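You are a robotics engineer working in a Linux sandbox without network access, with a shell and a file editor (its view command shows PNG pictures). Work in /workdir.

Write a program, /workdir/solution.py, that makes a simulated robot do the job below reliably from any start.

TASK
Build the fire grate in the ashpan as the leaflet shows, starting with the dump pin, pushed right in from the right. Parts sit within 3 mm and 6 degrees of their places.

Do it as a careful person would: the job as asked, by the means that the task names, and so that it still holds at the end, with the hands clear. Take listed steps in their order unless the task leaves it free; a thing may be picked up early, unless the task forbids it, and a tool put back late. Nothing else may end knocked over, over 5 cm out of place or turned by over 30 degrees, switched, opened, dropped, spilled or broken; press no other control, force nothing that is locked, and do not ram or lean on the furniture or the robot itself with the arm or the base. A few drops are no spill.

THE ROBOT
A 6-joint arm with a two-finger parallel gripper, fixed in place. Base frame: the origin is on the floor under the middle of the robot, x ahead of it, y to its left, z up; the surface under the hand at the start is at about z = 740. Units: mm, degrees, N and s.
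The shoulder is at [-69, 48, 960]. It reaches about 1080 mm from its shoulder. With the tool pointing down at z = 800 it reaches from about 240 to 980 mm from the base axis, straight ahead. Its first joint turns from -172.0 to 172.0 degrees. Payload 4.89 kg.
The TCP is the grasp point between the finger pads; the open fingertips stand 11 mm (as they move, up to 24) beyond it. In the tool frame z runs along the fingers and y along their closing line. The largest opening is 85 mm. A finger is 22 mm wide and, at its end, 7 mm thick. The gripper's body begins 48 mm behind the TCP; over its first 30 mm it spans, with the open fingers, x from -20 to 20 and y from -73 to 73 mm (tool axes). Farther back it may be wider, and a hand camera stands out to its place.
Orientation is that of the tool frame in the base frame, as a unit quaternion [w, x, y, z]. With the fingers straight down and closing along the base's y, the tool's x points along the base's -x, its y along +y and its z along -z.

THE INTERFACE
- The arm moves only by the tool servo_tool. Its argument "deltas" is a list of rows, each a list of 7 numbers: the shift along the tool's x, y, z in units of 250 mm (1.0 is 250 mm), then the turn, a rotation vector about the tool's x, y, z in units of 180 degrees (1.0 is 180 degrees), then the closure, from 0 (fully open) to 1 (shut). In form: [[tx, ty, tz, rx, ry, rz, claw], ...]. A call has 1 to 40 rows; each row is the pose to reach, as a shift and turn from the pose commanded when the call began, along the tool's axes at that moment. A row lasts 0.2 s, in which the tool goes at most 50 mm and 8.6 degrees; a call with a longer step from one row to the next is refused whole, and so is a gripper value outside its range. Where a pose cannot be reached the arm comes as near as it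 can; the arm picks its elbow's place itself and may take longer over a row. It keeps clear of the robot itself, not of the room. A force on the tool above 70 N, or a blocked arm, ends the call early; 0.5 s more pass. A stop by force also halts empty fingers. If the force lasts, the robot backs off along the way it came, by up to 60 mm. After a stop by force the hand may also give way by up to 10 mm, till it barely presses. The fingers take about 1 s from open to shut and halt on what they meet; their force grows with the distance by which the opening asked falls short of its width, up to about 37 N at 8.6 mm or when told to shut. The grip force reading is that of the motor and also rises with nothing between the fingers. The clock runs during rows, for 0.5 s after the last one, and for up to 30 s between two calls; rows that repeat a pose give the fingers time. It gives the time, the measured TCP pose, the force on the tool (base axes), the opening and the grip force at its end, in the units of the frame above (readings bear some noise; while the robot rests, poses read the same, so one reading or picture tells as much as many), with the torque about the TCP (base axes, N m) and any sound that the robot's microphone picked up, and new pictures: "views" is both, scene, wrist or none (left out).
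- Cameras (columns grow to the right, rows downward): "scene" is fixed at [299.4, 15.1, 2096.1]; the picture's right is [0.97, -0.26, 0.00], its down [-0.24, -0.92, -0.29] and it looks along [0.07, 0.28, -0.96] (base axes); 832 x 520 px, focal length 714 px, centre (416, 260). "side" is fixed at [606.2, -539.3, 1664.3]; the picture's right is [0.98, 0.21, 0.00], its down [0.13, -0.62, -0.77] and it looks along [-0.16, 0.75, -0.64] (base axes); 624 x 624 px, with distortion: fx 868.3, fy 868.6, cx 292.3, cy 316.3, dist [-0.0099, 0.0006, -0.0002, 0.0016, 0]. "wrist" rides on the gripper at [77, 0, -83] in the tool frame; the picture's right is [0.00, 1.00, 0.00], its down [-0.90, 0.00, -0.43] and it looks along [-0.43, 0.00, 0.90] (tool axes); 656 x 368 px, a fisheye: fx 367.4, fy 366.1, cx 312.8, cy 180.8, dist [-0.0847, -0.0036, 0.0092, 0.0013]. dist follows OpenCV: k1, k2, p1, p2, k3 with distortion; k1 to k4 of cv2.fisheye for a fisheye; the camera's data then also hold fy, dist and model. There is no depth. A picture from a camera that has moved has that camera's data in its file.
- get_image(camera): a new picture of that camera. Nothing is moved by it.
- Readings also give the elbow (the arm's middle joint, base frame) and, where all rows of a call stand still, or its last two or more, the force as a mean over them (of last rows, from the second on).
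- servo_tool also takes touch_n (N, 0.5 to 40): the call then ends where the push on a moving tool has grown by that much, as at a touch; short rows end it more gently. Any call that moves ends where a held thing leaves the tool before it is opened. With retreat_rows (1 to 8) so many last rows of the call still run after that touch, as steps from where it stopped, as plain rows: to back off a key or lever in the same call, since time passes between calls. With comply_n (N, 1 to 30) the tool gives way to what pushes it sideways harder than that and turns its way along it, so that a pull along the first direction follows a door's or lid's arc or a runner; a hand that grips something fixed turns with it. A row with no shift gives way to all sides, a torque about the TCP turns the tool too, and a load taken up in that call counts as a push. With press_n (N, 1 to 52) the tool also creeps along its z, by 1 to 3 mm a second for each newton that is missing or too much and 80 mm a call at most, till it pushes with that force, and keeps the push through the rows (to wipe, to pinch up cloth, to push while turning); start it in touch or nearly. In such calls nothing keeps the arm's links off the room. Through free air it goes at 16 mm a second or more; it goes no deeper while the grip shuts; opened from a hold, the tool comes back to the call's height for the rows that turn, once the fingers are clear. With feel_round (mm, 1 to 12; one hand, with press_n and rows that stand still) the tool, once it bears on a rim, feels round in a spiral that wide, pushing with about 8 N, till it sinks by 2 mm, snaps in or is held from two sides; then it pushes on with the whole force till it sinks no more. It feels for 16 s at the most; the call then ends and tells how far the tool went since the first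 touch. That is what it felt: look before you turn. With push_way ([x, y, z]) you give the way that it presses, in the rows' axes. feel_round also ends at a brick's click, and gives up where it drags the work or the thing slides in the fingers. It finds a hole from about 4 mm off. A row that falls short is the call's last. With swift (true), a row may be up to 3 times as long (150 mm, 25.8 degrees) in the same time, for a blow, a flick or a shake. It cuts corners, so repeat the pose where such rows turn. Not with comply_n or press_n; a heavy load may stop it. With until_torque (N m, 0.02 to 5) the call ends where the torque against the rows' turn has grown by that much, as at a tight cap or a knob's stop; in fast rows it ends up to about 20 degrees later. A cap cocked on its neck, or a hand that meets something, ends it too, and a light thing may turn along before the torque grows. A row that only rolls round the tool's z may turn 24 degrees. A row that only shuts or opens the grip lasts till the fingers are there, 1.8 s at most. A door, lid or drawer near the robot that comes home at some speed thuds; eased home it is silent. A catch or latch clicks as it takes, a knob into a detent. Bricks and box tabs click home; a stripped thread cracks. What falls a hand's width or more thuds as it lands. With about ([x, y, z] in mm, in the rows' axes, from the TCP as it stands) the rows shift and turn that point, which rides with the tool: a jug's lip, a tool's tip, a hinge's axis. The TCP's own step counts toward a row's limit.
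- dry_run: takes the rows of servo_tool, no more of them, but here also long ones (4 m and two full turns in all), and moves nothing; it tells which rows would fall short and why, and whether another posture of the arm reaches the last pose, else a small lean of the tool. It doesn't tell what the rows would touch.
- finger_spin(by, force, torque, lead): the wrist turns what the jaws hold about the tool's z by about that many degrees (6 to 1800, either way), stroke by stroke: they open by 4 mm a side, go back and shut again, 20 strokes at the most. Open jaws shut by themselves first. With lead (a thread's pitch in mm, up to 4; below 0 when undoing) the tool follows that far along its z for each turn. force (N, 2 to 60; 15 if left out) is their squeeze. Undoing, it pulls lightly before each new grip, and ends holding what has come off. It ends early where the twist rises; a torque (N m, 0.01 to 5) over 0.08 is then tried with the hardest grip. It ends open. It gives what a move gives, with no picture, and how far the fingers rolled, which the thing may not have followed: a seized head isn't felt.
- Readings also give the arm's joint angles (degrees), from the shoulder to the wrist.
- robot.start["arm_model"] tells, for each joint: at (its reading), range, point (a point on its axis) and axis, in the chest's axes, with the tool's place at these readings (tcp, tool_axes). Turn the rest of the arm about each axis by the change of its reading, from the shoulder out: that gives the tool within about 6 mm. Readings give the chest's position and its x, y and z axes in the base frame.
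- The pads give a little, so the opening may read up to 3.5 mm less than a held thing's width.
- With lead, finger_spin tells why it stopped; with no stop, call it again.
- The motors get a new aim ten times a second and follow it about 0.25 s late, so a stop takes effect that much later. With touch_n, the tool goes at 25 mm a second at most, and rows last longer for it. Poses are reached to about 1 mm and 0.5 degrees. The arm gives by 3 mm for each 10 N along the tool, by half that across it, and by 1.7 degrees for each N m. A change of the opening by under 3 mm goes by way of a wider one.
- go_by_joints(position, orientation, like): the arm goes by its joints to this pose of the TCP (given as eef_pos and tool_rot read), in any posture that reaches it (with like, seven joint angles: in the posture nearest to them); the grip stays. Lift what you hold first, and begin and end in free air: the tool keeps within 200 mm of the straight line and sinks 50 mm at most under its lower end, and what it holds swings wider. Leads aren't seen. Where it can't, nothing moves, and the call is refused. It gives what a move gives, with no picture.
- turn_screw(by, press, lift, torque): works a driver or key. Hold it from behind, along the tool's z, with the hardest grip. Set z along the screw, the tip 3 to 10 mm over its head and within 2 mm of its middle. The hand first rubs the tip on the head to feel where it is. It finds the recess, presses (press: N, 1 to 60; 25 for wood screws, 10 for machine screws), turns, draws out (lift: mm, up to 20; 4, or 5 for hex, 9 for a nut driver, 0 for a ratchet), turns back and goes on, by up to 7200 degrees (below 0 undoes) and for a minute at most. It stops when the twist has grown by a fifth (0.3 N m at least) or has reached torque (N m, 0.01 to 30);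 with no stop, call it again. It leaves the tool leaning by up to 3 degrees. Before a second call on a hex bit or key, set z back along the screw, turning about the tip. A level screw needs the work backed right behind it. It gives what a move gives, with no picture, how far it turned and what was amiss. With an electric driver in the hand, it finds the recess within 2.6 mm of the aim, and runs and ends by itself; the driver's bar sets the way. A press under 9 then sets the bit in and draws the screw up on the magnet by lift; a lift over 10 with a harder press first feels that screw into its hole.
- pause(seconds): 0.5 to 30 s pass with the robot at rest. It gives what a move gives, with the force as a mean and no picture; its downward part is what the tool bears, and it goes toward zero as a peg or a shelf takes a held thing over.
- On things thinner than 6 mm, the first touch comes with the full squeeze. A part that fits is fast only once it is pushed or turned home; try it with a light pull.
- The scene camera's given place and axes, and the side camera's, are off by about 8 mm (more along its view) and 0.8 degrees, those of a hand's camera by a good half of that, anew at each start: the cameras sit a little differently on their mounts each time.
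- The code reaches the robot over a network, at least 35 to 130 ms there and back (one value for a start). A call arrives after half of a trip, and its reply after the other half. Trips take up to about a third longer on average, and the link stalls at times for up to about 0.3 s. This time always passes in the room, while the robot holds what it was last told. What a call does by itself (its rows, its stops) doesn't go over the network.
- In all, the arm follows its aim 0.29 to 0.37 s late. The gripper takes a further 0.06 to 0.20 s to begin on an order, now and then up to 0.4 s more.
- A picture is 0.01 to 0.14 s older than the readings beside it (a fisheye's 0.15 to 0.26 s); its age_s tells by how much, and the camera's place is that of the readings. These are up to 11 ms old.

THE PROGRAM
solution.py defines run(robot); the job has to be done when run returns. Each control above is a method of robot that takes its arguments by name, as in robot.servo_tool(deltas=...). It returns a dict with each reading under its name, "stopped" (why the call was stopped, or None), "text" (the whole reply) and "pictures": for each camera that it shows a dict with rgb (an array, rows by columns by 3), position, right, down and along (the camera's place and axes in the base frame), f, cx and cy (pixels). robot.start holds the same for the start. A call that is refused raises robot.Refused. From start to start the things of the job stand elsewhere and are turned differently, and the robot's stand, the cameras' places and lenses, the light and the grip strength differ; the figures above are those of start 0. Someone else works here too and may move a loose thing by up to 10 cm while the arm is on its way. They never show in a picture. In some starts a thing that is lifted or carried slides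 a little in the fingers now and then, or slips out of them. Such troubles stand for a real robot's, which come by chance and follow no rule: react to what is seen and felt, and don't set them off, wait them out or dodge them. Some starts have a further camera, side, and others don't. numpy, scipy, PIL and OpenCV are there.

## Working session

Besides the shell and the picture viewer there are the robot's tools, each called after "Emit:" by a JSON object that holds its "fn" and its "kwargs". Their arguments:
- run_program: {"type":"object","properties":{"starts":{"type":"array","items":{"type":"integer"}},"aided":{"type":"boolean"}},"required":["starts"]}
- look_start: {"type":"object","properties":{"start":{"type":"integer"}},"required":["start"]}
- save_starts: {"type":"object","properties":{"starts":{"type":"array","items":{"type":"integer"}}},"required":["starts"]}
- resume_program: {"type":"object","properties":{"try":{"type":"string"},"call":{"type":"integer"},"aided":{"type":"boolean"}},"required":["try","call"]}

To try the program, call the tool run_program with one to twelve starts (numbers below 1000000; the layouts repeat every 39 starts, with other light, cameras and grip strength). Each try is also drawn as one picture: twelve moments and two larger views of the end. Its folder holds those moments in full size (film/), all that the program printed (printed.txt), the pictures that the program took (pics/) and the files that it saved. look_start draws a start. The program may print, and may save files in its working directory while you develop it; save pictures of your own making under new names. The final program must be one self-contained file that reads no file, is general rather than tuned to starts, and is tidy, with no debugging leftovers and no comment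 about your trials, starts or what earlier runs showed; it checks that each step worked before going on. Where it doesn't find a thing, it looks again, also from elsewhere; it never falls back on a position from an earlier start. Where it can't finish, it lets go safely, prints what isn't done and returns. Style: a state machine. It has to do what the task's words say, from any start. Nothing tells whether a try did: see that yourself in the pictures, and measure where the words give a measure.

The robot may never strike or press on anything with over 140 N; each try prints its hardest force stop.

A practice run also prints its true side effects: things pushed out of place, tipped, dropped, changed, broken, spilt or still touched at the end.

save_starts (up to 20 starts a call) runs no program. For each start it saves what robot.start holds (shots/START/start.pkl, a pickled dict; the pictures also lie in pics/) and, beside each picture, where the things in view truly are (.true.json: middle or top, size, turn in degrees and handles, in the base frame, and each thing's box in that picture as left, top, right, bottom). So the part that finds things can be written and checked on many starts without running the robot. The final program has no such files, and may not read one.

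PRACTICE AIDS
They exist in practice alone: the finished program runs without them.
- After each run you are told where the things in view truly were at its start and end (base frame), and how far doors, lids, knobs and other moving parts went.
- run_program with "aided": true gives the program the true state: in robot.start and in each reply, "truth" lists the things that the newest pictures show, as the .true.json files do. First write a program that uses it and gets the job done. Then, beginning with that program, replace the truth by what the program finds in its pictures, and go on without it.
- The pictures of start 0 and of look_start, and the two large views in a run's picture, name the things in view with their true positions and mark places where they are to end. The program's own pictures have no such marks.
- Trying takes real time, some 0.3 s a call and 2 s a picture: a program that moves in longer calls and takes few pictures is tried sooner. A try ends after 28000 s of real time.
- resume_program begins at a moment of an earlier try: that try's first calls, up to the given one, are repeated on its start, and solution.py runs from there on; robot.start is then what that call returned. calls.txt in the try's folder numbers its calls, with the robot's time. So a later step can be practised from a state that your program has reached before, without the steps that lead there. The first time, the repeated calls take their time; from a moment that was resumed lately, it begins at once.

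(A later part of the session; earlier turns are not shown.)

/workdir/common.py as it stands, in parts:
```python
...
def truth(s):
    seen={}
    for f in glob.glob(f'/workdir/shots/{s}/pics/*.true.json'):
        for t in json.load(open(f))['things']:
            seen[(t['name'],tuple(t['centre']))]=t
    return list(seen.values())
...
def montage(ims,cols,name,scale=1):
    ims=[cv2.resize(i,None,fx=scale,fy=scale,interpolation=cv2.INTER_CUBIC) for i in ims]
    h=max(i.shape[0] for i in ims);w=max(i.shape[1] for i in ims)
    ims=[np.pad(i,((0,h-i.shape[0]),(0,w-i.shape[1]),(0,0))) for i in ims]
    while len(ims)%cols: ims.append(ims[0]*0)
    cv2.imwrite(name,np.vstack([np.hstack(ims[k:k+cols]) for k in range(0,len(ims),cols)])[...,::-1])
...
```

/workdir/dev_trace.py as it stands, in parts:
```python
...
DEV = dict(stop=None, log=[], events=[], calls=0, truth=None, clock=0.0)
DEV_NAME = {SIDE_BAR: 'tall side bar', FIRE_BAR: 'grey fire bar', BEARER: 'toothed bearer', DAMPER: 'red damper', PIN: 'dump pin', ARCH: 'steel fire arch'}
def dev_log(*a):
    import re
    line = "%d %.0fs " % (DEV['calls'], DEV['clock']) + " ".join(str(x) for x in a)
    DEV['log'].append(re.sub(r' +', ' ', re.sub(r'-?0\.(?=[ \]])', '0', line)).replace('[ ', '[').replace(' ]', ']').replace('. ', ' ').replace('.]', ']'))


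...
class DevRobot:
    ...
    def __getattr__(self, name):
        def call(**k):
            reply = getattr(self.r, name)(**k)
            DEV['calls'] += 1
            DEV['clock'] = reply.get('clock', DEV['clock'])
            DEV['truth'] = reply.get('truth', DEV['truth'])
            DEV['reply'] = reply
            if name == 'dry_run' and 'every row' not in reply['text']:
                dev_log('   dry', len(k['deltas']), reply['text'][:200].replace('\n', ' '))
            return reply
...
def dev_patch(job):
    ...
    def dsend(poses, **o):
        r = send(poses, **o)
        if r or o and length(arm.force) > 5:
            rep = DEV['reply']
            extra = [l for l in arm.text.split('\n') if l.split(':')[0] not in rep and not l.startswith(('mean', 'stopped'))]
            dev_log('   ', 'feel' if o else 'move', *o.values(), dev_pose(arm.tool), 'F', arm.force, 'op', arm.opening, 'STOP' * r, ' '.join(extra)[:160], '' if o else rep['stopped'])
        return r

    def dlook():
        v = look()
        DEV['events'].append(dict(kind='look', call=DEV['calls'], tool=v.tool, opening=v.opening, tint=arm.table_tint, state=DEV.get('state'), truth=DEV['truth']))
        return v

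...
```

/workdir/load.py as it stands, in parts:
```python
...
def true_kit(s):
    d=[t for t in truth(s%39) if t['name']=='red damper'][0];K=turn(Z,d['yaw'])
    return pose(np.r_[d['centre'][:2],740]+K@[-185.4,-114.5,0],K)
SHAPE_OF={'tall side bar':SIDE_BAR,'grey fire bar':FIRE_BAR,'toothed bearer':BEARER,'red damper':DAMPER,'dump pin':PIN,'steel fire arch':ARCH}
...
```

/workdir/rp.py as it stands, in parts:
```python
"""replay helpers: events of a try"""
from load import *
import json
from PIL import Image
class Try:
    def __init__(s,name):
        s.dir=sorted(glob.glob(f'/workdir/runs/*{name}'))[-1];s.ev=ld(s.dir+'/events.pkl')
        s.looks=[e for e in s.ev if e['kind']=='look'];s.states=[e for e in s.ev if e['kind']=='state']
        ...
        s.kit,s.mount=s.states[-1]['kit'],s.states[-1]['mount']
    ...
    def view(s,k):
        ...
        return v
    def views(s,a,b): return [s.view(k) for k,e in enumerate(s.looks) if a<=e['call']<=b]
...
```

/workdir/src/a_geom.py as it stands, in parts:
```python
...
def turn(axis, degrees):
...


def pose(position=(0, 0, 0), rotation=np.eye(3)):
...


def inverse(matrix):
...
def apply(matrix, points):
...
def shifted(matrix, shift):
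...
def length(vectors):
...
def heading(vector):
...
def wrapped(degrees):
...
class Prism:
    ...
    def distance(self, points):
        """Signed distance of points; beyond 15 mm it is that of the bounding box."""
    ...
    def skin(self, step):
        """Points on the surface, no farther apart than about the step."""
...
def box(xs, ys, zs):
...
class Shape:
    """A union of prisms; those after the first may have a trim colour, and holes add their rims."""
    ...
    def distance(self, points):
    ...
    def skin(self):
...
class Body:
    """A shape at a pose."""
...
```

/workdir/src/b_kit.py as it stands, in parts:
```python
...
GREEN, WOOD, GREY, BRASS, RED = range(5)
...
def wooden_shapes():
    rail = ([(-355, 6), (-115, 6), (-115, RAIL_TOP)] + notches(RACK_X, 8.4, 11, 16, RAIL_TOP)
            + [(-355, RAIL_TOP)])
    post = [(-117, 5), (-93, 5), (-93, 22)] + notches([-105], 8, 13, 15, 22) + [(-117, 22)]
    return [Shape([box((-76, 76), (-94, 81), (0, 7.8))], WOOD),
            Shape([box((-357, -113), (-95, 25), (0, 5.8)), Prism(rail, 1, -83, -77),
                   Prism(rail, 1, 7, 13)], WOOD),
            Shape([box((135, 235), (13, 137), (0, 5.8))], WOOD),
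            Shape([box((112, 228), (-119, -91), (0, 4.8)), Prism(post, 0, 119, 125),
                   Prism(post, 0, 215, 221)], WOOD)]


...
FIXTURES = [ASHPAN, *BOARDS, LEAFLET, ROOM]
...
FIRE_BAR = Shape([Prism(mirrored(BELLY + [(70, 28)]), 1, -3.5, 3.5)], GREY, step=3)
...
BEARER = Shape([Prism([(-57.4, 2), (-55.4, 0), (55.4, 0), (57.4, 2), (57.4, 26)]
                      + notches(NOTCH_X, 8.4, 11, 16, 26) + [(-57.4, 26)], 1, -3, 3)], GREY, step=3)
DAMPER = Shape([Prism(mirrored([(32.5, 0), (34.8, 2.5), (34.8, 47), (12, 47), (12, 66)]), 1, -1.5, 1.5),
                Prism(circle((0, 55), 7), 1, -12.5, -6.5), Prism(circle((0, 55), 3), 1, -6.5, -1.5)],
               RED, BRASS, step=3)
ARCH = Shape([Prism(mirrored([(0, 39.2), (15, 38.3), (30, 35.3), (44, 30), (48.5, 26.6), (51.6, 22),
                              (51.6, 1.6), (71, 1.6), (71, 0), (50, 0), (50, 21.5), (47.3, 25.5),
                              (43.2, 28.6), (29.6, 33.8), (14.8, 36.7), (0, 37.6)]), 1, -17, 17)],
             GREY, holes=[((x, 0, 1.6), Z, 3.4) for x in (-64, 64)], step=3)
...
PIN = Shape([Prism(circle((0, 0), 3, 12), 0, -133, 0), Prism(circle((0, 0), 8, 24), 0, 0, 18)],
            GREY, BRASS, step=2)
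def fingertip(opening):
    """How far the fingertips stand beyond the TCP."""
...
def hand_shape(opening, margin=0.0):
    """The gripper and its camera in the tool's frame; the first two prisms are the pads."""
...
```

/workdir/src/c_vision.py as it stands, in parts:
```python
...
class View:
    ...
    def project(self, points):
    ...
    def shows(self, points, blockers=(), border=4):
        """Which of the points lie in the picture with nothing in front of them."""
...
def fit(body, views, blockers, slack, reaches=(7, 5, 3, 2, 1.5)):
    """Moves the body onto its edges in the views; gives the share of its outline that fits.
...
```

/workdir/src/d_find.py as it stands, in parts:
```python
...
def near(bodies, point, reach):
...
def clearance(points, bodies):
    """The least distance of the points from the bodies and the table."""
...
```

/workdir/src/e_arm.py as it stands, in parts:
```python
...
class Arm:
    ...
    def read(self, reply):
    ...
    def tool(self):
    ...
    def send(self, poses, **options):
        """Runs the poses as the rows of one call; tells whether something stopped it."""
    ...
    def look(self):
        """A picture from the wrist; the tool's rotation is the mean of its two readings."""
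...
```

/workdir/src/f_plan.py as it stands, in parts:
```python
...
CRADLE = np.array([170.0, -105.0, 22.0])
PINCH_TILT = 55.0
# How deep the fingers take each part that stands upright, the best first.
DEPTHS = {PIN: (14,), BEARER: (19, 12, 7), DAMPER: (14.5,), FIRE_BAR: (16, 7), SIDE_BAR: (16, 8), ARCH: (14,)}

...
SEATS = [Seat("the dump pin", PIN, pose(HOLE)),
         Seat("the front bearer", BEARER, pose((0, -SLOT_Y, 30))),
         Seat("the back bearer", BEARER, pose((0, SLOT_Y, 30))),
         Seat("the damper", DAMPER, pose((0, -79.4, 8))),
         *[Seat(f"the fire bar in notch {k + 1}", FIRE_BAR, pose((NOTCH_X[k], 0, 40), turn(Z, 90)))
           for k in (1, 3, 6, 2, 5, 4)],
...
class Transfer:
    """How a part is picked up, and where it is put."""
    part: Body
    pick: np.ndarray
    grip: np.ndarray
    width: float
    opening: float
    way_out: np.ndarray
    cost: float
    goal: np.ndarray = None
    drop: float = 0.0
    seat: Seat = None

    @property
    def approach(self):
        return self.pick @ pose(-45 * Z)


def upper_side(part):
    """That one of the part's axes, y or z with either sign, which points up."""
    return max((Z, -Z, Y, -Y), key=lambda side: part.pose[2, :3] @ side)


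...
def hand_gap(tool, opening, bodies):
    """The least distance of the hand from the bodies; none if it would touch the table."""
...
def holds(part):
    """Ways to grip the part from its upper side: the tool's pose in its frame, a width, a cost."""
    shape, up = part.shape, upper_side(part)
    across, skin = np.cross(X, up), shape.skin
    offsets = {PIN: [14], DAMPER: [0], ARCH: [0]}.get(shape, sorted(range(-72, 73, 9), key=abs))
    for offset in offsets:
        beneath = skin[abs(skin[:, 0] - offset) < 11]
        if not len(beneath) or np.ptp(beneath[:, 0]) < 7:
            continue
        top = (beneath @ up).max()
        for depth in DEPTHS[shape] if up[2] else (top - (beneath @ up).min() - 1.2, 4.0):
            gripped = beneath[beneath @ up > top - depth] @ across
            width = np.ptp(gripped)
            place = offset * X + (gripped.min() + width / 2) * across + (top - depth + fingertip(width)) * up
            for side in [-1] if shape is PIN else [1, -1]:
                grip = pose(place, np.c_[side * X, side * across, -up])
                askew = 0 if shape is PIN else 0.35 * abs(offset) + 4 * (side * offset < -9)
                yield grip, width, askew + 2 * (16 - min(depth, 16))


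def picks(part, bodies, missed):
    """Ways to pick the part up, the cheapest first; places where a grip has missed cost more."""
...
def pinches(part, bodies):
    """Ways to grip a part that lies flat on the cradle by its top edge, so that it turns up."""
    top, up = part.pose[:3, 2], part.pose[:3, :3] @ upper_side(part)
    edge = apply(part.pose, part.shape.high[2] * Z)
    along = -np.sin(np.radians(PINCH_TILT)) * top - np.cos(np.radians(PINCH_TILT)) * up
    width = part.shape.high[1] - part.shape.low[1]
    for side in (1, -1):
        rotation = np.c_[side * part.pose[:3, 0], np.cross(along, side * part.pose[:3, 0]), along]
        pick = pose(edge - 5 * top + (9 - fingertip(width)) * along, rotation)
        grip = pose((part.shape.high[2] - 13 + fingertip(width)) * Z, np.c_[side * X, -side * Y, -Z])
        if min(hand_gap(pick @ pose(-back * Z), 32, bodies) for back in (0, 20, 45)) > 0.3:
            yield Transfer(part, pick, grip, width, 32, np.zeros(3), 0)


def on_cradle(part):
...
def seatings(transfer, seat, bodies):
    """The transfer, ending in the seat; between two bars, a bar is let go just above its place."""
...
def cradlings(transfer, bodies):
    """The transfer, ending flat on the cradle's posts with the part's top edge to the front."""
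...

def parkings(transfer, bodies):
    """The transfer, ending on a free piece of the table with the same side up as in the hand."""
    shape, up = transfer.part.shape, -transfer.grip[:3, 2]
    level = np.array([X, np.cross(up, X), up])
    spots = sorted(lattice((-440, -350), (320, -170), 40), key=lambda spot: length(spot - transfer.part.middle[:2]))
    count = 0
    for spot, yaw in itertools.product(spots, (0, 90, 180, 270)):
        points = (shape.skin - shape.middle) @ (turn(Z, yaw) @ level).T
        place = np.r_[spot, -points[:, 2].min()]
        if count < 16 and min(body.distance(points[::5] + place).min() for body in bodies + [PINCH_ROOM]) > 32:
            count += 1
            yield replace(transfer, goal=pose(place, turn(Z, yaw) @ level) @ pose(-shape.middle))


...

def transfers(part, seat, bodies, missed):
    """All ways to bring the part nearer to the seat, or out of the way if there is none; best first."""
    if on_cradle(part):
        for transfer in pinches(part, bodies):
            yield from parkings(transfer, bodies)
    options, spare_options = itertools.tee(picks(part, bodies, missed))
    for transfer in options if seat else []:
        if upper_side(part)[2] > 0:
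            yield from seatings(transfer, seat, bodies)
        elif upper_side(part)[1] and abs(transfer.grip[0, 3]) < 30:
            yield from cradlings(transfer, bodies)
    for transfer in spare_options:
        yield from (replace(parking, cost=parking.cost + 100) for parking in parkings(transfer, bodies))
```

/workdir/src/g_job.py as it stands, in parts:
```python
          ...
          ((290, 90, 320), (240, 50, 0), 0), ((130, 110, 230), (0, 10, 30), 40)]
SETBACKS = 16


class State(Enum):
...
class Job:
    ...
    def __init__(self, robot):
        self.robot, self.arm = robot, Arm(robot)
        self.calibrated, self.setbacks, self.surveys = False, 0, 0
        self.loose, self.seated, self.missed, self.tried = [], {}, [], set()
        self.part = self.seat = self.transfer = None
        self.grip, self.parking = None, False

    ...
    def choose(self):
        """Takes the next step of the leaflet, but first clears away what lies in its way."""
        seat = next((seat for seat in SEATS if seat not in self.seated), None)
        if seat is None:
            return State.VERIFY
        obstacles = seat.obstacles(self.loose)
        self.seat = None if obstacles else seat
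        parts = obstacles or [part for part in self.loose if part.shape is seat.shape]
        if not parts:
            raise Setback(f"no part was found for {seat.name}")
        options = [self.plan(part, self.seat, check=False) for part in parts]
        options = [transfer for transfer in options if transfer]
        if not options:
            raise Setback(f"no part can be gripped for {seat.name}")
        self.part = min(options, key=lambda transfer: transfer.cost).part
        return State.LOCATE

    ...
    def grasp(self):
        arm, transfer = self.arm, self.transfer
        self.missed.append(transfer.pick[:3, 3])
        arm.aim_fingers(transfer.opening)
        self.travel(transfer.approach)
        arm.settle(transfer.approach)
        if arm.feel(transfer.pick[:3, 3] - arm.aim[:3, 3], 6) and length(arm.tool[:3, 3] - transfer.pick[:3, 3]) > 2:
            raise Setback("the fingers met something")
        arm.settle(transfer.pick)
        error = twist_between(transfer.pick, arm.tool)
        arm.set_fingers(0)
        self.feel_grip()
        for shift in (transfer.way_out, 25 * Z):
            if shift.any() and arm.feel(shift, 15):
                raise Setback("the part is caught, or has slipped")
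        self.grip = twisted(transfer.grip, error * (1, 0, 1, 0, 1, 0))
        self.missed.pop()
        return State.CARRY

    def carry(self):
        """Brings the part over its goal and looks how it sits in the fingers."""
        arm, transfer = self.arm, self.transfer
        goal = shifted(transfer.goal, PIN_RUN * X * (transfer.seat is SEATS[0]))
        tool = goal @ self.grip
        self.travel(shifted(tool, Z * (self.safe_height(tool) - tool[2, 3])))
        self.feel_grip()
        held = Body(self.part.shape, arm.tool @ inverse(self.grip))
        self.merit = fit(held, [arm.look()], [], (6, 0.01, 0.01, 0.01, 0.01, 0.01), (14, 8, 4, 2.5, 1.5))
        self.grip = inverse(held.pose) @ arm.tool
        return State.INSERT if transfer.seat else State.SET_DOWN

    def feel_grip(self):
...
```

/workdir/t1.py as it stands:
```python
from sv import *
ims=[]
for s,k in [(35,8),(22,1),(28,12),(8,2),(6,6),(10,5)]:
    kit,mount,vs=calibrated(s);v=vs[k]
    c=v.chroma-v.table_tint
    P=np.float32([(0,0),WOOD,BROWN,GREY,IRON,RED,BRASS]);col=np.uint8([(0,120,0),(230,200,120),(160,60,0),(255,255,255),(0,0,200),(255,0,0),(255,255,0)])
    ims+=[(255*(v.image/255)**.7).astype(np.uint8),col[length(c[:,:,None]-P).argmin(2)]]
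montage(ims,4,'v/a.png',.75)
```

```bash
cd /workdir; cat meas.py | head -60; cat t_plan.py; cat sv.py; cat common.py; mkdir -p keep; cp runs/012_start0/pics/{430,433,441,448,451,465,473,476,483,491,494,503}_wrist.* keep/; rm -rf runs/012_start0/pics; du -sh runs; df -h /workdir | tail -1
```

```text
from common import *
from scipy.spatial.transform import Rotation as Rot
np.set_printoptions(precision=2,suppress=True,linewidth=170)
a=np.arctan2(0.4308,0.9025)
M0=np.array([[0,1,0],[-np.cos(a),0,-np.sin(a)],[-np.sin(a),0,np.cos(a)]]).T
X=np.array([0.06,1.94,13.1,-0.27,0.12,0.03])
K=Rot.from_euler('z',-45,degrees=True).as_matrix();O=np.array([707,374,740.])+K@[-185.5,-114.5,0]
def view(n,d='runs/005_start0/'):
    v=ld(d+n+'.pkl');Rc=(np.stack([v['right'],v['down'],v['along']],1)+v['R']@M0)/2
    C=(v['position']-[-.3,.65,.8]+v['p']+v['R']@[77,0,-83.])/2
    C=C+Rc@X[:3];Rc=Rc@Rot.from_rotvec(X[3:]/100).as_matrix()
    C=K.T@(C-O);Rc=K.T@Rc
    return dict(v,position=C,right=Rc[:,0],down=Rc[:,1],along=Rc[:,2])
def plane(v,axis,val,ur,vr,s=6,gamma=.7,origin=(0,0,0),yaw=0):
    U,V=np.meshgrid(np.arange(ur[0],ur[1],1/s),np.arange(vr[1],vr[0],-1/s));Z=U*0+val
    P=np.stack({'z':(U,V,Z),'y':(U,Z,V),'x':(Z,U,V)}[axis],-1)@Rot.from_euler('z',yaw,degrees=True).as_matrix().T+origin
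    uv=project(v,P).astype(np.float32);im=cv2.remap(v['rgb'],uv[...,0],uv[...,1],cv2.INTER_CUBIC)
    im=(255*(im/255.)**gamma).astype(np.uint8)
    for u in range(int(np.ceil(ur[0]/10))*10,ur[1],10):
        cv2.putText(im,str(u),(int((u-ur[0])*s)-8,12),0,.4,(0,0,255),1)
        for w in range(int(np.ceil(vr[0]/10))*10,vr[1],10):
            cv2.drawMarker(im,(int(round((u-ur[0])*s)),int(round((vr[1]-w)*s))),(255,255,0),0,5)
            cv2.putText(im,str(w),(0,int((vr[1]-w)*s)+4),0,.4,(0,0,255),1)
    return im
from load import *
NAME={v:k for k,v in SHAPE_OF.items()}
class R:
    def __init__(s,st): s.start=st
for s in (list(map(int,sys.argv[1:])) or range(39)):
    K=true_kit(s);arm=Arm(R(start(s)));arm.kit=K
    arm.joints=arm.solve(pose((0,-100,200),upright(270)),-10)
    parts=[]
    for t in truth(s):
        if t['name'] in SHAPE_OF:
            if t['name']=='dump pin': t=dict(t,tilt=0)
            if t['name']=='red damper': parts.append(Body(DAMPER,pose((185,120,6))));continue
            b=true_body(t,K)
            if t['tilt']>45: b.pose=inverse(K)@pose(t['centre'],turn(Z,t['yaw'])@turn(X,90))@pose(-b.shape.middle)
            parts.append(b)
    out=[];t0=time.time()
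    for p in parts:
        bodies=FIXTURES+[o for o in parts if o is not p]
        seat=[x for x in SEATS if x.shape is p.shape][0]
        tr=next((x for x in transfers(p,seat,bodies,[]) if arm.effort(x.pick)<999 and arm.effort(x.goal@x.grip)<999),None)
        if tr is None: out.append('NONE %s %s'%(NAME[p.shape],p.middle.round()))
        elif tr.cost>20 or not tr.seat: out.append('%s %s c%d %s'%(NAME[p.shape][-3:],p.middle.round(),tr.cost,'' if tr.seat else tr.goal[:3,3].round()))
    print(s,'%.0fs'%(time.time()-t0),len(SEATS[0].obstacles(parts)),len(SEATS[3].obstacles(parts)),'; '.join(out))
from load import *
FILES={int(f.split('start')[1].split('/')[0]):f for f in sorted(glob.glob('/workdir/runs/*/survey.pkl'))}
def raw(s,mix=(0,0,0,.5,.5,.5)):
    kit,log=ld(FILES[s]);vs=[]
    for l in log:
        v=View(l,vs[0].table_tint if vs else None,l['opening']);v.gap=twist_between(l['reading'],v.pose@inverse(MOUNT));v.bias=(v.pose@inverse(MOUNT))[:3,3]-l['reading'][:3,3]
        v.tool=twisted(l['reading'],v.gap*mix);vs.append(v)
    return kit,vs
def calibrated(s):
    kit,vs=raw(s);f=f'/workdir/v/cal{s}.pkl'
    if not os.path.exists(f): pickle.dump(calibrate(vs,kit,MOUNT,(20,12,7,4,2.5,1.5,1.5))[:2],open(f,'wb'))
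    kit,mount=ld(f)
    for v in vs: v.place(inverse(kit)@v.tool,mount)
    return kit,mount,vs
if __name__=='__main__':
    for s in sorted(FILES):
        kit,vs=raw(s);t=time.time()
        kit,mount,q=calibrate(vs,kit,MOUNT,(20,12,7,4,2.5,1.5,1.5));t=time.time()-t
        res=[]
        for v in vs:
            m=joined([match_edges(v,b,[ASHPAN]*(b is not ASHPAN),2) for b in BOARDS+[ASHPAN]])
            res.append(robust_step(m.slopes(v.pose)[:,3:],m.offset,m.weight,2,np.zeros(3),np.ones(3)))
        res=np.array(res)
        print(s,twist_between(true_kit(s),kit)[[0,1,2,5]],twist_between(MOUNT,mount),'q %.2f t %.1f'%(q,t),'res',res.std(0),abs(res).max().round(2))
import json,glob,pickle,numpy as np,cv2
def truth(s):
    seen={}
    for f in glob.glob(f'/workdir/shots/{s}/pics/*.true.json'):
        for t in json.load(open(f))['things']:
            seen[(t['name'],tuple(t['centre']))]=t
    return list(seen.values())
def start(s): return pickle.load(open(f'/workdir/shots/{s}/start.pkl','rb'))
def project(c,P):
    P=np.asarray(P,float)-c['position']
    x=P@np.asarray(c['right']);y=P@np.asarray(c['down']);z=P@np.asarray(c['along'])
    fy=c.get('fy',c['f'])
    if c.get('model')=='fisheye':
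        r=np.hypot(x,y);th=np.arctan2(r,z);k=c['dist'];t2=th*th
        td=th*(1+t2*(k[0]+t2*(k[1]+t2*(k[2]+t2*k[3]))));s=td/np.maximum(r,1e-9)
        return np.stack([c['f']*x*s+c['cx'],fy*y*s+c['cy']],-1)
    x=x/z;y=y/z
    if 'dist' in c:
        k1,k2,p1,p2,k3=c['dist'];r2=x*x+y*y;g=1+r2*(k1+r2*(k2+r2*k3))
        x,y=x*g+2*p1*x*y+p2*(r2+2*x*x),y*g+p1*(r2+2*y*y)+2*p2*x*y
    return np.stack([c['f']*x+c['cx'],fy*y+c['cy']],-1)
def ortho(c,o,yaw,xr,yr,z,res=1.0):
    a=np.radians(yaw);ex=np.array([np.cos(a),np.sin(a),0]);ey=np.array([-np.sin(a),np.cos(a),0])
    X,Y=np.meshgrid(np.arange(xr[0],xr[1],res),np.arange(yr[1],yr[0],-res))
    P=np.array([o[0],o[1],z])+X[...,None]*ex+Y[...,None]*ey
    uv=project(c,P).astype(np.float32)
    return cv2.remap(c['rgb'],uv[...,0],uv[...,1],cv2.INTER_CUBIC)
def montage(ims,cols,name,scale=1):
    ims=[cv2.resize(i,None,fx=scale,fy=scale,interpolation=cv2.INTER_CUBIC) for i in ims]
    h=max(i.shape[0] for i in ims);w=max(i.shape[1] for i in ims)
    ims=[np.pad(i,((0,h-i.shape[0]),(0,w-i.shape[1]),(0,0))) for i in ims]
    while len(ims)%cols: ims.append(ims[0]*0)
    cv2.imwrite(name,np.vstack([np.hstack(ims[k:k+cols]) for k in range(0,len(ims),cols)])[...,::-1])
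def ld(f): return pickle.load(open(f,'rb'))
521M	runs
/dev/vda        252G  2.2G   80G   3% /
```

```bash
cd /workdir; cat > /tmp/t.py <<'E'
from load import *
for side in (1,-1):
    rotation = np.c_[side * X, side * Z, -Y]
    shape=FIRE_BAR
    goal = pose(CRADLE - rotation @ (0, -side * shape.high[1], 17), rotation)
    b=Body(shape,goal)
    print(side, b.middle, upper_side(b), on_cradle(b), np.linalg.det(rotation), length(b.middle-CRADLE))
    print(len(list(pinches(b,FIXTURES))))
    part=b
    top, up = part.pose[:3, 2], part.pose[:3, :3] @ upper_side(part)
    edge = apply(part.pose, part.shape.high[2] * Z)
    along = -np.sin(np.radians(PINCH_TILT)) * top - np.cos(np.radians(PINCH_TILT)) * up
    width = part.shape.high[1] - part.shape.low[1]
    for s in (1, -1):
        rotation = np.c_[s * part.pose[:3, 0], np.cross(along, s * part.pose[:3, 0]), along]
        pick = pose(edge - 5 * top + (9 - fingertip(width)) * along, rotation)
        h=Body(hand_shape(32),pick)
        print(pick[:3,3], along, h.skin[:,2].min(), [round(hand_gap(pick,32,[f]),1) for f in FIXTURES])
    for t in itertools.islice(transfers(b,SEATS[4],FIXTURES,[]),3): print(t.pick, t.goal, t.cost)
E
PYTHONPATH=. python3 /tmp/t.py
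```

```text
Traceback (most recent call last):
  File "/tmp/t.py", line 1, in <module>
    from load import *
  File "/workdir/load.py", line 2, in <module>
    for _f in sorted(glob.glob('/workdir/src/[a-y]_*.py')): exec(compile(open(_f).read(),_f,'exec'))
                                                            ~~~~^^^^^^^^^^^^^^^^^^^^^^^^^^^^^^^^^^^^
  File "/workdir/src/a_geom.py", line 12, in <module>
    import cv2
ModuleNotFoundError: No module named 'cv2'
```

```bash
cd /workdir; echo $PYTHONPATH; cp /tmp/t.py t1.py; python3 t1.py
```

```text
1 [ 170.  -102.    25.5] [0. 1. 0.] True 1.0 4.6097722286464435
0
[ 170.   -123.32   34.13] [ 0.    0.82 -0.57] 1.5600960972795477 [np.float64(44.0), np.float64(30.5), inf, inf, np.float64(-2.0), np.float64(269.8), np.float64(158.4)]
[ 170.   -123.32   34.13] [ 0.    0.82 -0.57] 1.5600960972795477 [np.float64(15.0), np.float64(15.9), inf, inf, np.float64(-2.0), np.float64(269.8), np.float64(195.5)]
[[   1.      0.      0.    170.  ]
 [   0.     -1.      0.   -102.  ]
 [   0.      0.     -1.     46.65]
 [   0.      0.      0.      1.  ]] [[  1.    0.   -0.  170. ]
 [  0.    0.   -1.  -88. ]
 [  0.    1.   -0.   25.5]
 [  0.    0.    0.    1. ]] 20.4
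[[  -1.      0.      0.    170.  ]
 [   0.      1.      0.   -102.  ]
 [   0.      0.     -1.     46.65]
 [   0.      0.      0.      1.  ]] [[  1.    0.   -0.  170. ]
 [  0.    0.   -1.  -88. ]
 [  0.    1.   -0.   25.5]
 [  0.    0.    0.    1. ]] 20.4
[[   1.      0.      0.    161.  ]
 [   0.     -1.      0.   -102.  ]
 [   0.      0.     -1.     46.65]
 [   0.      0.      0.      1.  ]] [[  1.    0.   -0.  170. ]
 [  0.    0.   -1.  -88. ]
 [  0.    1.   -0.   25.5]
 [  0.    0.    0.    1. ]] 23.549999999999997
-1 [ 170.  -102.    25.5] [-0. -1. -0.] True 1.0 4.6097722286464435
0
[ 170.   -123.32   34.13] [ 0.    0.82 -0.57] 1.5600960972795477 [np.float64(15.0), np.float64(15.9), inf, inf, np.float64(-2.0), np.float64(269.8), np.float64(195.5)]
[ 170.   -123.32   34.13] [ 0.    0.82 -0.57] 1.5600960972795477 [np.float64(44.0), np.float64(30.5), inf, inf, np.float64(-2.0), np.float64(269.8), np.float64(158.4)]
[[  -1.      0.      0.    170.  ]
 [   0.      1.      0.   -102.  ]
 [   0.      0.     -1.     46.65]
 [   0.      0.      0.      1.  ]] [[ -1.   -0.   -0.  170. ]
 [ -0.   -0.   -1.  -88. ]
 [ -0.   -1.   -0.   25.5]
 [  0.    0.    0.    1. ]] 20.4
[[   1.      0.      0.    170.  ]
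 [   0.     -1.      0.   -102.  ]
 [   0.      0.     -1.     46.65]
 [   0.      0.      0.      1.  ]] [[ -1.   -0.   -0.  170. ]
 [ -0.   -0.   -1.  -88. ]
 [ -0.   -1.   -0.   25.5]
 [  0.    0.    0.    1. ]] 20.4
[[  -1.      0.      0.    179.  ]
 [   0.      1.      0.   -102.  ]
 [   0.      0.     -1.     46.65]
 [   0.      0.      0.      1.  ]] [[ -1.   -0.   -0.  170. ]
 [ -0.   -0.   -1.  -88. ]
 [ -0.   -1.   -0.   25.5]
 [  0.    0.    0.    1. ]] 23.549999999999997
```

```bash
cd /workdir; cat >> rp.py <<'E'
def rect(v,axis,val,ur,vr,s=4,gamma=.7):
    U,V=np.meshgrid(np.arange(ur[0],ur[1],1/s),np.arange(vr[1],vr[0],-1/s));W=U*0+val
    P=np.stack({'z':(U,V,W),'y':(U,W,V),'x':(W,U,V)}[axis],-1)
    uv=v.project(P);im=cv2.remap(v.image,uv[...,0],uv[...,1],cv2.INTER_CUBIC)
    im=(255*(np.clip(im,0,255)/255.)**gamma).astype(np.uint8)
    for u in range(int(np.ceil(ur[0]/10))*10,ur[1],10):
        if u%20==0: cv2.putText(im,str(u),(int((u-ur[0])*s)-8,12),0,.4,(0,0,255),1)
        for w in range(int(np.ceil(vr[0]/10))*10,vr[1],10):
            cv2.drawMarker(im,(int(round((u-ur[0])*s)),int(round((vr[1]-w)*s))),(255,255,0),0,4)
            if w%20==0: cv2.putText(im,str(w),(0,int((vr[1]-w)*s)+4),0,.4,(0,0,255),1)
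    return im
E
cat > t1.py <<'E'
from rp import *
T=Try('012_start1')
c=np.array([[185,75,10.]])
out=[]
for k,e in enumerate(T.looks):
    if e['call']<200: continue
    eye=(inverse(T.kit)@e['tool']@T.mount)[:3,3]
    if length(eye-c[0])<330:
        v=T.view(k)
        if v.shows(np.array([[140,20,10.],[230,130,10],[140,130,10],[230,20,10]])).all(): out.append((k,e['call'],e['state'],eye.round()))
print(*out,sep='\n')
E
python3 t1.py; grep -n "SETBACK" runs/012_start*/trace.txt
```

```text
(53, 214, 'locate', array([184.,  -0., 224.]))
(54, 218, 'locate', array([162.,  96., 225.]))
(65, 287, 'carry', array([-32., -72., 206.]))
(70, 318, 'carry', array([ -7., -76., 206.]))
(80, 377, 'carry', array([-19., -77., 217.]))
runs/012_start1/trace.txt:16:114 172s SETBACK grasp the fingers do not hold the part 
runs/012_start1/trace.txt:21:169 242s SETBACK grasp the fingers do not hold the part 
runs/012_start22/trace.txt:16:109 156s SETBACK grasp the fingers do not hold the part 
runs/012_start22/trace.txt:21:166 222s SETBACK grasp the fingers do not hold the part 
runs/012_start22/trace.txt:65:423 642s SETBACK carry the hand met something on its way 
runs/012_start35/trace.txt:20:142 205s SETBACK grasp the fingers do not hold the part 
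runs/012_start35/trace.txt:25:198 267s SETBACK grasp the fingers do not hold the part 
runs/012_start35/trace.txt:34:274 356s SETBACK check the back bearer is not in its place 
```

```bash
cd /workdir; cat > t1.py <<'E'
from rp import *
T=Try('012_start1')
ims=[]
for k in (53,54,80):
    v=T.view(k)
    for z in (5.8,):
        ims.append(rect(v,'z',z,(125,245),(5,145),4))
montage(ims,3,'pics/a.png')
ims=[(255*(T.view(k).image/255)**.7).astype(np.uint8) for k in (53,54)]
montage(ims,2,'pics/b.png')
E
python3 t1.py
```

```text
(no output)
```

View /workdir/pics/a.png

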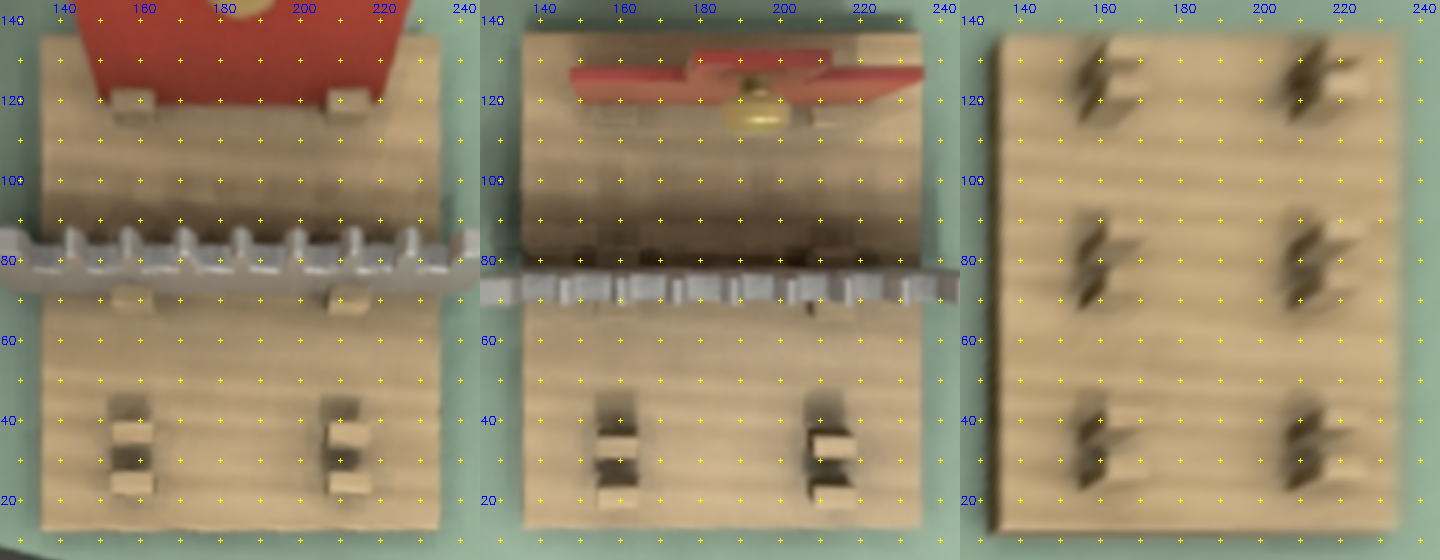

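```bash
cd /workdir; sed -n 22,36p runs/012_start35/trace.txt | cut -c1-260; echo; sed -n 58,67p runs/012_start22/trace.txt | cut -c1-260; python3 - <<'E'
from load import *
for s in (22,28,38,35,13,25,33):
    K=true_kit(s)
    for t in truth(s):
        if 'bar' in t['name'] and t['name'] in SHAPE_OF:
            c=apply(inverse(K),t['centre'])
            if (abs(c[0])<130 and abs(c[1])<130 and c[2]>16) or 2<t['tilt']<85: print(s,t['name'],c.round(1),round(wrapped(t['yaw']+90-heading(K[:,0])),1),t['tilt'])
E
```

```text
184 241s CHOOSE (2 cpu) 
190 250s inspect toothed bearer q 0.68 [185.4 75.4 6.2][1 0 0] moved [-0.2 -0.3 0.2 -0.6 -0.1 0.2] T-est [0.1 0.2 -0.2] yaw 0 tilt 0
191 250s LOCATE (2 cpu) grip [-36 0 31][-180 0 -180] w 6.0 op 20.0 cost 13 out [0 0 0] goal [0 45 30][0 0 0] drop 0.0
198 267s SETBACK grasp the fingers do not hold the part 
240 303s SURVEY (2 cpu) seated 2 loose 11; bar[-279 -35 29] bar[-190 -35 29] per[185 115 40] rer[185 76 19] bar[60 -237 13] bar[169 -78 14] rch[-275 93 20] bar[-379 -38 16] bar[-92 17 14] bar[-312 -140 14] bar[-93 -159 15]
240 303s CHOOSE (3 cpu) 
246 314s inspect toothed bearer q 0.64 [185.3 75.1 7][-1 0 0] moved [0 -0.5 0.7 -0.9 -0.5 0.7] T-est [0.3 0.1 -1] yaw -0 tilt 0
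248 314s LOCATE (4 cpu) grip [27 0 38][180 0 0] w 6.0 op 14.0 cost 25 out [0 0 0] goal [0 45 30][0 0 0] drop 0.0
257 333s CARRY q 0.46 slide [2 0 0 0 0 0] T-est [-2.4 0.1 -0.7] yaw 0 tilt 1
259 337s feel 12 [26.4 45.5 78.6][-180 0 0] F [3.4 0.3 0.8] op 5.9 STOP 
262 342s feel 12 [26.2 45.5 78.3][-180 1 0] F [3 -0.8 0.7] op 5.9 STOP 
274 356s inspect toothed bearer q 0.32 [0.8 44.8 28.1][0 1 0] moved [0.8 -0.2 -1.9 0.1 0.9 0.4] T-est [-2.2 -0.4 10.9] yaw -0 tilt 19
274 356s SETBACK check the back bearer is not in its place 

390 569s LOCATE (2 cpu) grip [0 0 45][180 0 0] w 7.0 op 21.0 cost 18 out [0 0 0] goal [18 0 40][0 0 90] drop 7.5
399 588s CARRY q 0.68 slide [0 0 0 0 0 0] T-est [-0.4 0.4 0.6] yaw 0 tilt 1
409 597s inspect grey fire bar q 0.94 [19 -1 39.7][1 0 90] moved [-1 -1 -0.3 0.6 -0.1 0.2] T-est [-0.2 -0.1 0.3] yaw -0 tilt 0
409 597s CHOOSE (8 cpu) 
416 616s inspect grey fire bar q 0.81 [-10.9 84 8.4][0 1 0] moved [0.3 -0.3 0.4 -0.5 0.6 0.1] T-est [-0.2 0 -0.4] yaw -0 tilt 0
417 616s LOCATE (8 cpu) grip [-72 0 45][-180 0 -180] w 7.0 op 21.0 cost 43 out [0 0 0] goal [6 0 40][0 0 -90] drop 7.5
423 642s move [-1.6 72.1 132.2][180 0 99] F [1.2 0 0.4] op 0.2 STOP stopped in row 15: the held thing left the tool; the commanded pose is now the measured one
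423 642s SETBACK carry the hand met something on its way 
22 grey fire bar [-10.6  84.5  22. ] -180.0 0
28 grey fire bar [ 2.4 83.5 22. ] -2.0 0
38 grey fire bar [-72.7 -81.4  22. ] -23.0 0
35 grey fire bar [-378.2  -37.5   17. ] 156.0 7
35 grey fire bar [  7.2 -29.7  25. ] -105.0 0
13 grey fire bar [ -16.8 -131.6   18. ] 78.0 8
13 grey fire bar [-130.   -35.4   24. ] 90.0 0
25 grey fire bar [-314.5 -123.8   18. ] -96.0 8
33 grey fire bar [-67.  103.9  19. ] -115.0 10
```

```bash
cd /workdir; cat > t1.py <<'E'
from rp import *
T=Try('012_start22')
vs=T.views(410,416)
ims=[rect(v,'z',7.8,(-110,110),(40,130),3) for v in vs]
T=Try('012_start1')
ims+=[rect(T.view(k),'z',7.8,(-110,110),(40,130),3) for k in (1,12)]
montage(ims,2,'pics/a.png')
ims=[]
for name,ks in (('012_start35',None),):
    T=Try(name)
    for k,e in enumerate(T.looks):
        if e['state']=='carry':
            ims.append((255*(T.view(k).image/255)**.7).astype(np.uint8)[:,150:480])
T=Try('012_start1')
c=[k for k,e in enumerate(T.looks) if e['state']=='carry']
ims=ims[1:]+[(255*(T.view(k).image/255)**.7).astype(np.uint8)[:,150:480] for k in (c[3],c[4],c[9],c[10],c[12])]
montage(ims,4,'pics/b.png')
E
python3 t1.py
```

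```text
(no output)
```

View /workdir/pics/a.png

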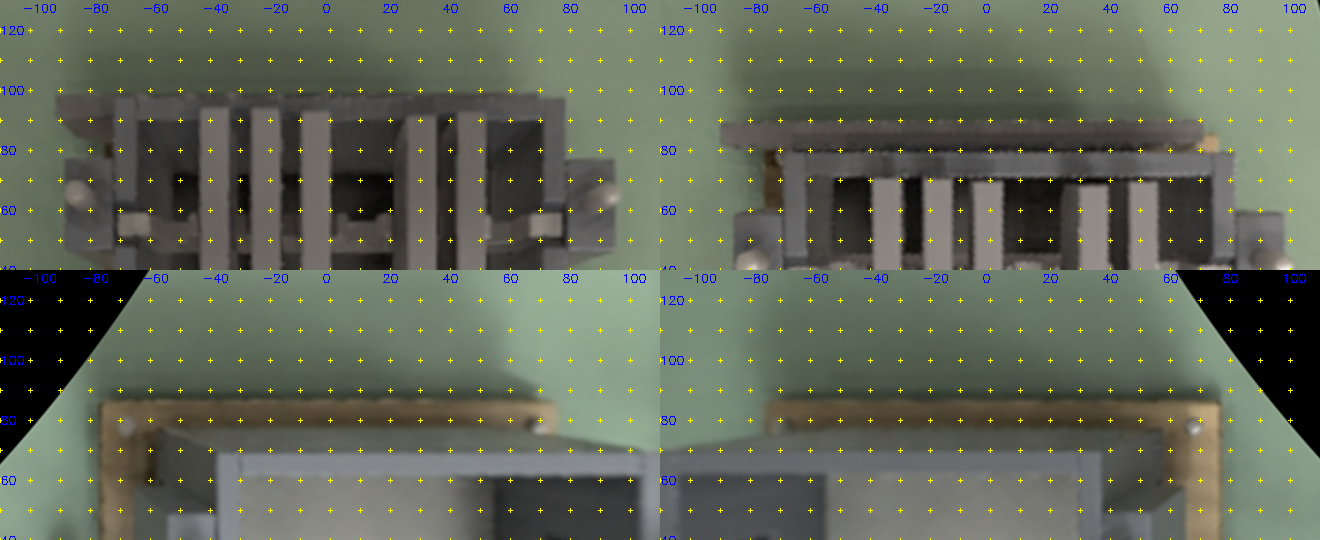

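View /workdir/pics/b.png

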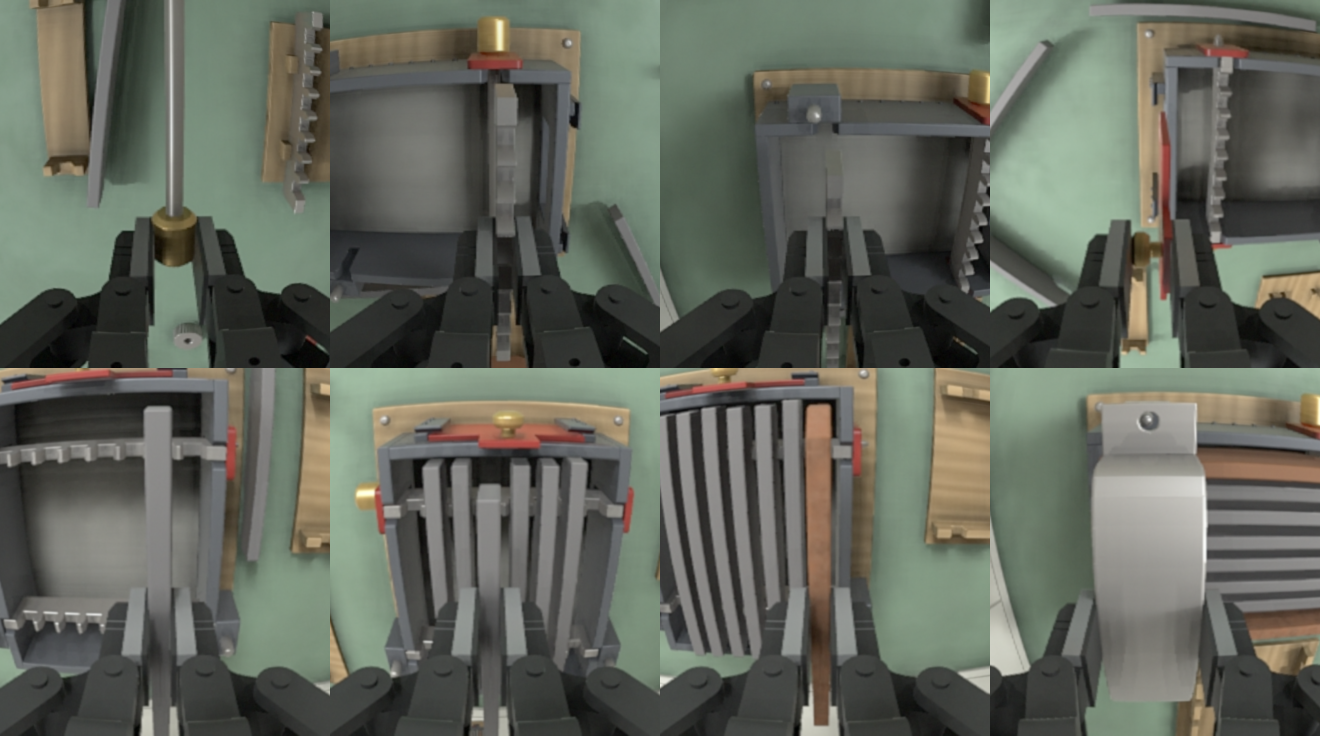

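```bash
cd /workdir; python3 - <<'E'
import re
def sub(f,a,b,n=1):
    s=open(f).read(); assert s.count(a)>=1,(f,a); open(f,'w').write(s.replace(a,b) if n==0 else s.replace(a,b,n))
sub('src/b_kit.py','''    return [Shape([box((-76, 76), (-94, 81), (0, 7.8))], WOOD),''','''    lugs = [box((x - 5, x + 5), (y + k * slot / 2, y + k * (slot / 2 + 5)), (5.8, 16))
            for x in (159, 211) for y, slot in ((30, 7), (75, 7), (120, 4)) for k in (-1, 1)]
    return [Shape([box((-76, 76), (-94, 86), (0, 7.8))], WOOD),''')
sub('src/b_kit.py','''Shape([box((135, 235), (13, 137), (0, 5.8))], WOOD)''','''Shape([box((135, 235), (13, 137), (0, 5.8)), *lugs], WOOD)''')
sub('src/f_plan.py','''    along = -np.sin(np.radians(PINCH_TILT)) * top - np.cos(np.radians(PINCH_TILT)) * up
''','''    along = -np.sin(np.radians(PINCH_TILT)) * top - np.cos(np.radians(PINCH_TILT)) * up
    tips = edge - 20.5 * top + 4 * up
''')
sub('src/f_plan.py','pick = pose(edge - 5 * top + (9 - fingertip(width)) * along, rotation)','pick = pose(tips - fingertip(width) * along, rotation)')
sub('src/f_plan.py','''hand_gap(pick @ pose(-back * Z), 32, bodies) for back in (0, 20, 45)) > 0.3:
            yield Transfer(part, pick, grip, width, 32, np.zeros(3), 0)''','''hand_gap(pick @ pose(-back * Z), 42, bodies) for back in (0, 20, 45)) > 0.3:
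            yield Transfer(part, pick, grip, width, 42, np.zeros(3), 0)''')
sub('src/f_plan.py','''def parkings(transfer, bodies):''','''def draggings(transfer, bodies):
    """The transfer, ending on the table a short straight way off, with no lift and no turn."""
    part, points = transfer.part, transfer.part.skin
    others = near(bodies, part.middle, 300)
    limit = min(clearance(points, others), 0) - 1.5
    shifts = itertools.product((0, 30, -30, 70, -70, 110, -110, 170, -170), (0, 30, -30, 45, -45))
    for along, across in sorted(shifts, key=length):
        shift = turn(Z, heading(part.pose[:, 0])) @ (along, across, 1.5)
        down = shift - Z * (1.5 + points[:, 2].min())
        if (min(body.distance(points + down).min() for body in others) > 14
                and all(clearance(points + share * shift, others) > limit
                        and hand_gap(shifted(transfer.pick, share * shift), transfer.opening, others) > 0.3
                        for share in (0.2, 0.4, 0.6, 0.8, 1))):
            yield replace(transfer, way_out=shift, goal=shifted(part.pose, down), dragged=True)


def parkings(transfer, bodies):''')
sub('src/f_plan.py','''    seat: Seat = None

''','''    seat: Seat = None
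    dragged: bool = False

''')
s=open('src/f_plan.py').read()
i=s.index('def transfers(')
s=s[:i]+'''def transfers(part, seat, bodies, missed):
    """All ways to bring the part nearer to the seat, or out of the way if there is none; best first."""
    if on_cradle(part):
        for transfer in pinches(part, bodies):
            yield from parkings(transfer, bodies)
    options, spare_options = itertools.tee(picks(part, bodies, missed))
    for transfer in options if seat else []:
        if upper_side(part)[2] > 0 and transfer.lever < 46:
            yield from seatings(transfer, seat, bodies)
        elif upper_side(part)[1] and transfer.lever < 30 and not on_cradle(part):
            yield from cradlings(transfer, bodies)
    for transfer in spare_options:
        endings = itertools.chain(draggings(transfer, bodies) if transfer.lever > 46 else [], parkings(transfer, bodies))
        yield from (replace(ending, cost=ending.cost + 100 + 10 * (not ending.dragged)) for ending in endings)

'''
s=s.replace('''        return self.pick @ pose(-45 * Z)
''','''        return self.pick @ pose(-45 * Z)

    @property
    def lever(self):
        """How far from its balance point the part is gripped."""
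        return abs(self.grip[0, 3]) * (self.part.shape is not PIN)
''')
s=s.replace("BEARER: (19, 12, 7)","BEARER: (19, 13, 7)")
s=s.replace("offsets = {PIN: [14], DAMPER: [0], ARCH: [0]}.get(shape, sorted(range(-72, 73, 9), key=abs))",
"offsets = {PIN: [14], DAMPER: [0], ARCH: [0], BEARER: range(-54, 55, 12)}.get(shape, range(-72, 73, 9))")
open('src/f_plan.py','w').write(s)
sub('src/g_job.py','''SETBACKS = 16
''','''SETBACKS, TRANSFERS = 16, 45
''')
sub('src/g_job.py','self.calibrated, self.setbacks, self.surveys = False, 0, 0','self.calibrated, self.setbacks, self.surveys, self.transfers = False, 0, 0, 0')
sub('src/g_job.py','''            return State.VERIFY
        obstacles''','''            return State.VERIFY
        self.transfers += 1
        if self.transfers > TRANSFERS:
            return State.FINISH
        obstacles''')
sub('src/g_job.py','''        for shift in (transfer.way_out, 25 * Z):''','''        for shift in (transfer.way_out, 25 * Z * (not transfer.dragged)):''')
sub('src/g_job.py','''        self.missed.pop()
        return State.CARRY''','''        self.missed.pop()
        return State.SET_DOWN if transfer.dragged else State.CARRY''')
sub('src/g_job.py','''        self.merit = fit(held, [arm.look()], [], (6, 0.01, 0.01, 0.01, 0.01, 0.01), (14, 8, 4, 2.5, 1.5))
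        self.grip = inverse(held.pose) @ arm.tool
''','''        self.merit = fit(held, [arm.look()], [], (6, 0.01, 0.01, 0.01, 0.01, 0.01), (14, 8, 4, 2.5, 1.5))
        if self.merit > 0.55:
            self.grip = inverse(held.pose) @ arm.tool
''')
# dev
sub('dev_trace.py','''            DEV['calls'] += 1
''','''            DEV['calls'] += 1
            if DEV['calls'] > DEV.get('cap', 1100):
                raise RuntimeError('call cap')
''')
sub('dev_trace.py','''        r = send(poses, **o)
''','''        r = send(poses, **o)
        if DEV['truth'] and DEV.get('track') and arm.closure > 0.99 and DEV['state'] in ('grasp', 'carry', 'insert', 'set_down') and job.part:
            rep = DEV['reply']
            if DEV['track'] > 1:
                dlook()
            ts = [(apply(inverse(arm.reading), t['centre']), t) for t in DEV['truth'] if t['name'] == DEV_NAME[job.part.shape]]
            if ts:
                c, t = min(ts, key=lambda e: length(e[0]))
                dev_log('     T', DEV['state'], c, t['tilt'], 'z %.0f' % arm.tool[2, 3], 'op', arm.opening)
            DEV['reply'] = rep
''')
E
cat > v/opt.py <<'E'
SETBACKS=5
DEV['track']=1
E
./build.sh dev_trace.py v/opt.py; python3 t1.py >/dev/null; python3 - <<'E'
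from load import *
rotation = np.c_[X, Z, -Y]
b=Body(FIRE_BAR,pose(CRADLE - rotation @ (0, -3.5, 17), rotation))
for t in pinches(b,FIXTURES): print(t.pick[:3,3],hand_gap(t.pick,42,FIXTURES),hand_gap(t.pick,42,[b]))
E
python3 t_plan.py 0 22 28 35 38 13 25 33
```

```text
1691 solution.py
[ 170.   -115.19   43.29] 2.6142812486594367 3.098042722636098
[ 170.   -115.19   43.29] 2.6142812486594367 3.098042722636098
0 3s 0 0 bar [ -64. -111.    3.] c26 [170. -88.  26.]
22 7s 0 0 bar [-11.  84.  22.] c143 [-11. 114.   0.]
28 8s 0 0 bar [ 2. 84. 22.] c164 [  3. 113.   0.]
35 5s 1 1 bar [-91.  18.  14.] c21 
38 4s 0 0 
13 7s 0 1 bar [-87.  32.  14.] c32 ; NONE red damper [185. 114.  39.]
25 3s 0 0 
33 3s 0 0 
```

```bash
cd /workdir; python3 - <<'E'
from load import *
K=true_kit(13)
for t in truth(13):
    if t['name'] in SHAPE_OF: print(t['name'],apply(inverse(K),t['centre']).round(),round(wrapped(t['yaw']+90*('bar' in t['name'])-heading(K[:,0]))),t['tilt'])
E
```

```text
tall side bar [-281.  -35.   28.] 90 0
grey fire bar [ -17. -132.   18.] 78 8
grey fire bar [-310.  -35.   24.] 90 0
grey fire bar [-397.  -72.   14.] -89 0
grey fire bar [-279.   60.   14.] -1 0
grey fire bar [-87.  32.  14.] 93 0
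grey fire bar [-130.  -35.   24.] 90 0
tall side bar [-190.  -35.   28.] 90 0
toothed bearer [185.  30.  19.] 0 0
toothed bearer [185.  75.  19.] 0 0
red damper [185. 114.  39.] 0 0
dump pin [ 191. -156.    8.] -67 0
steel fire arch [-293.  110.   20.] 176 0
```

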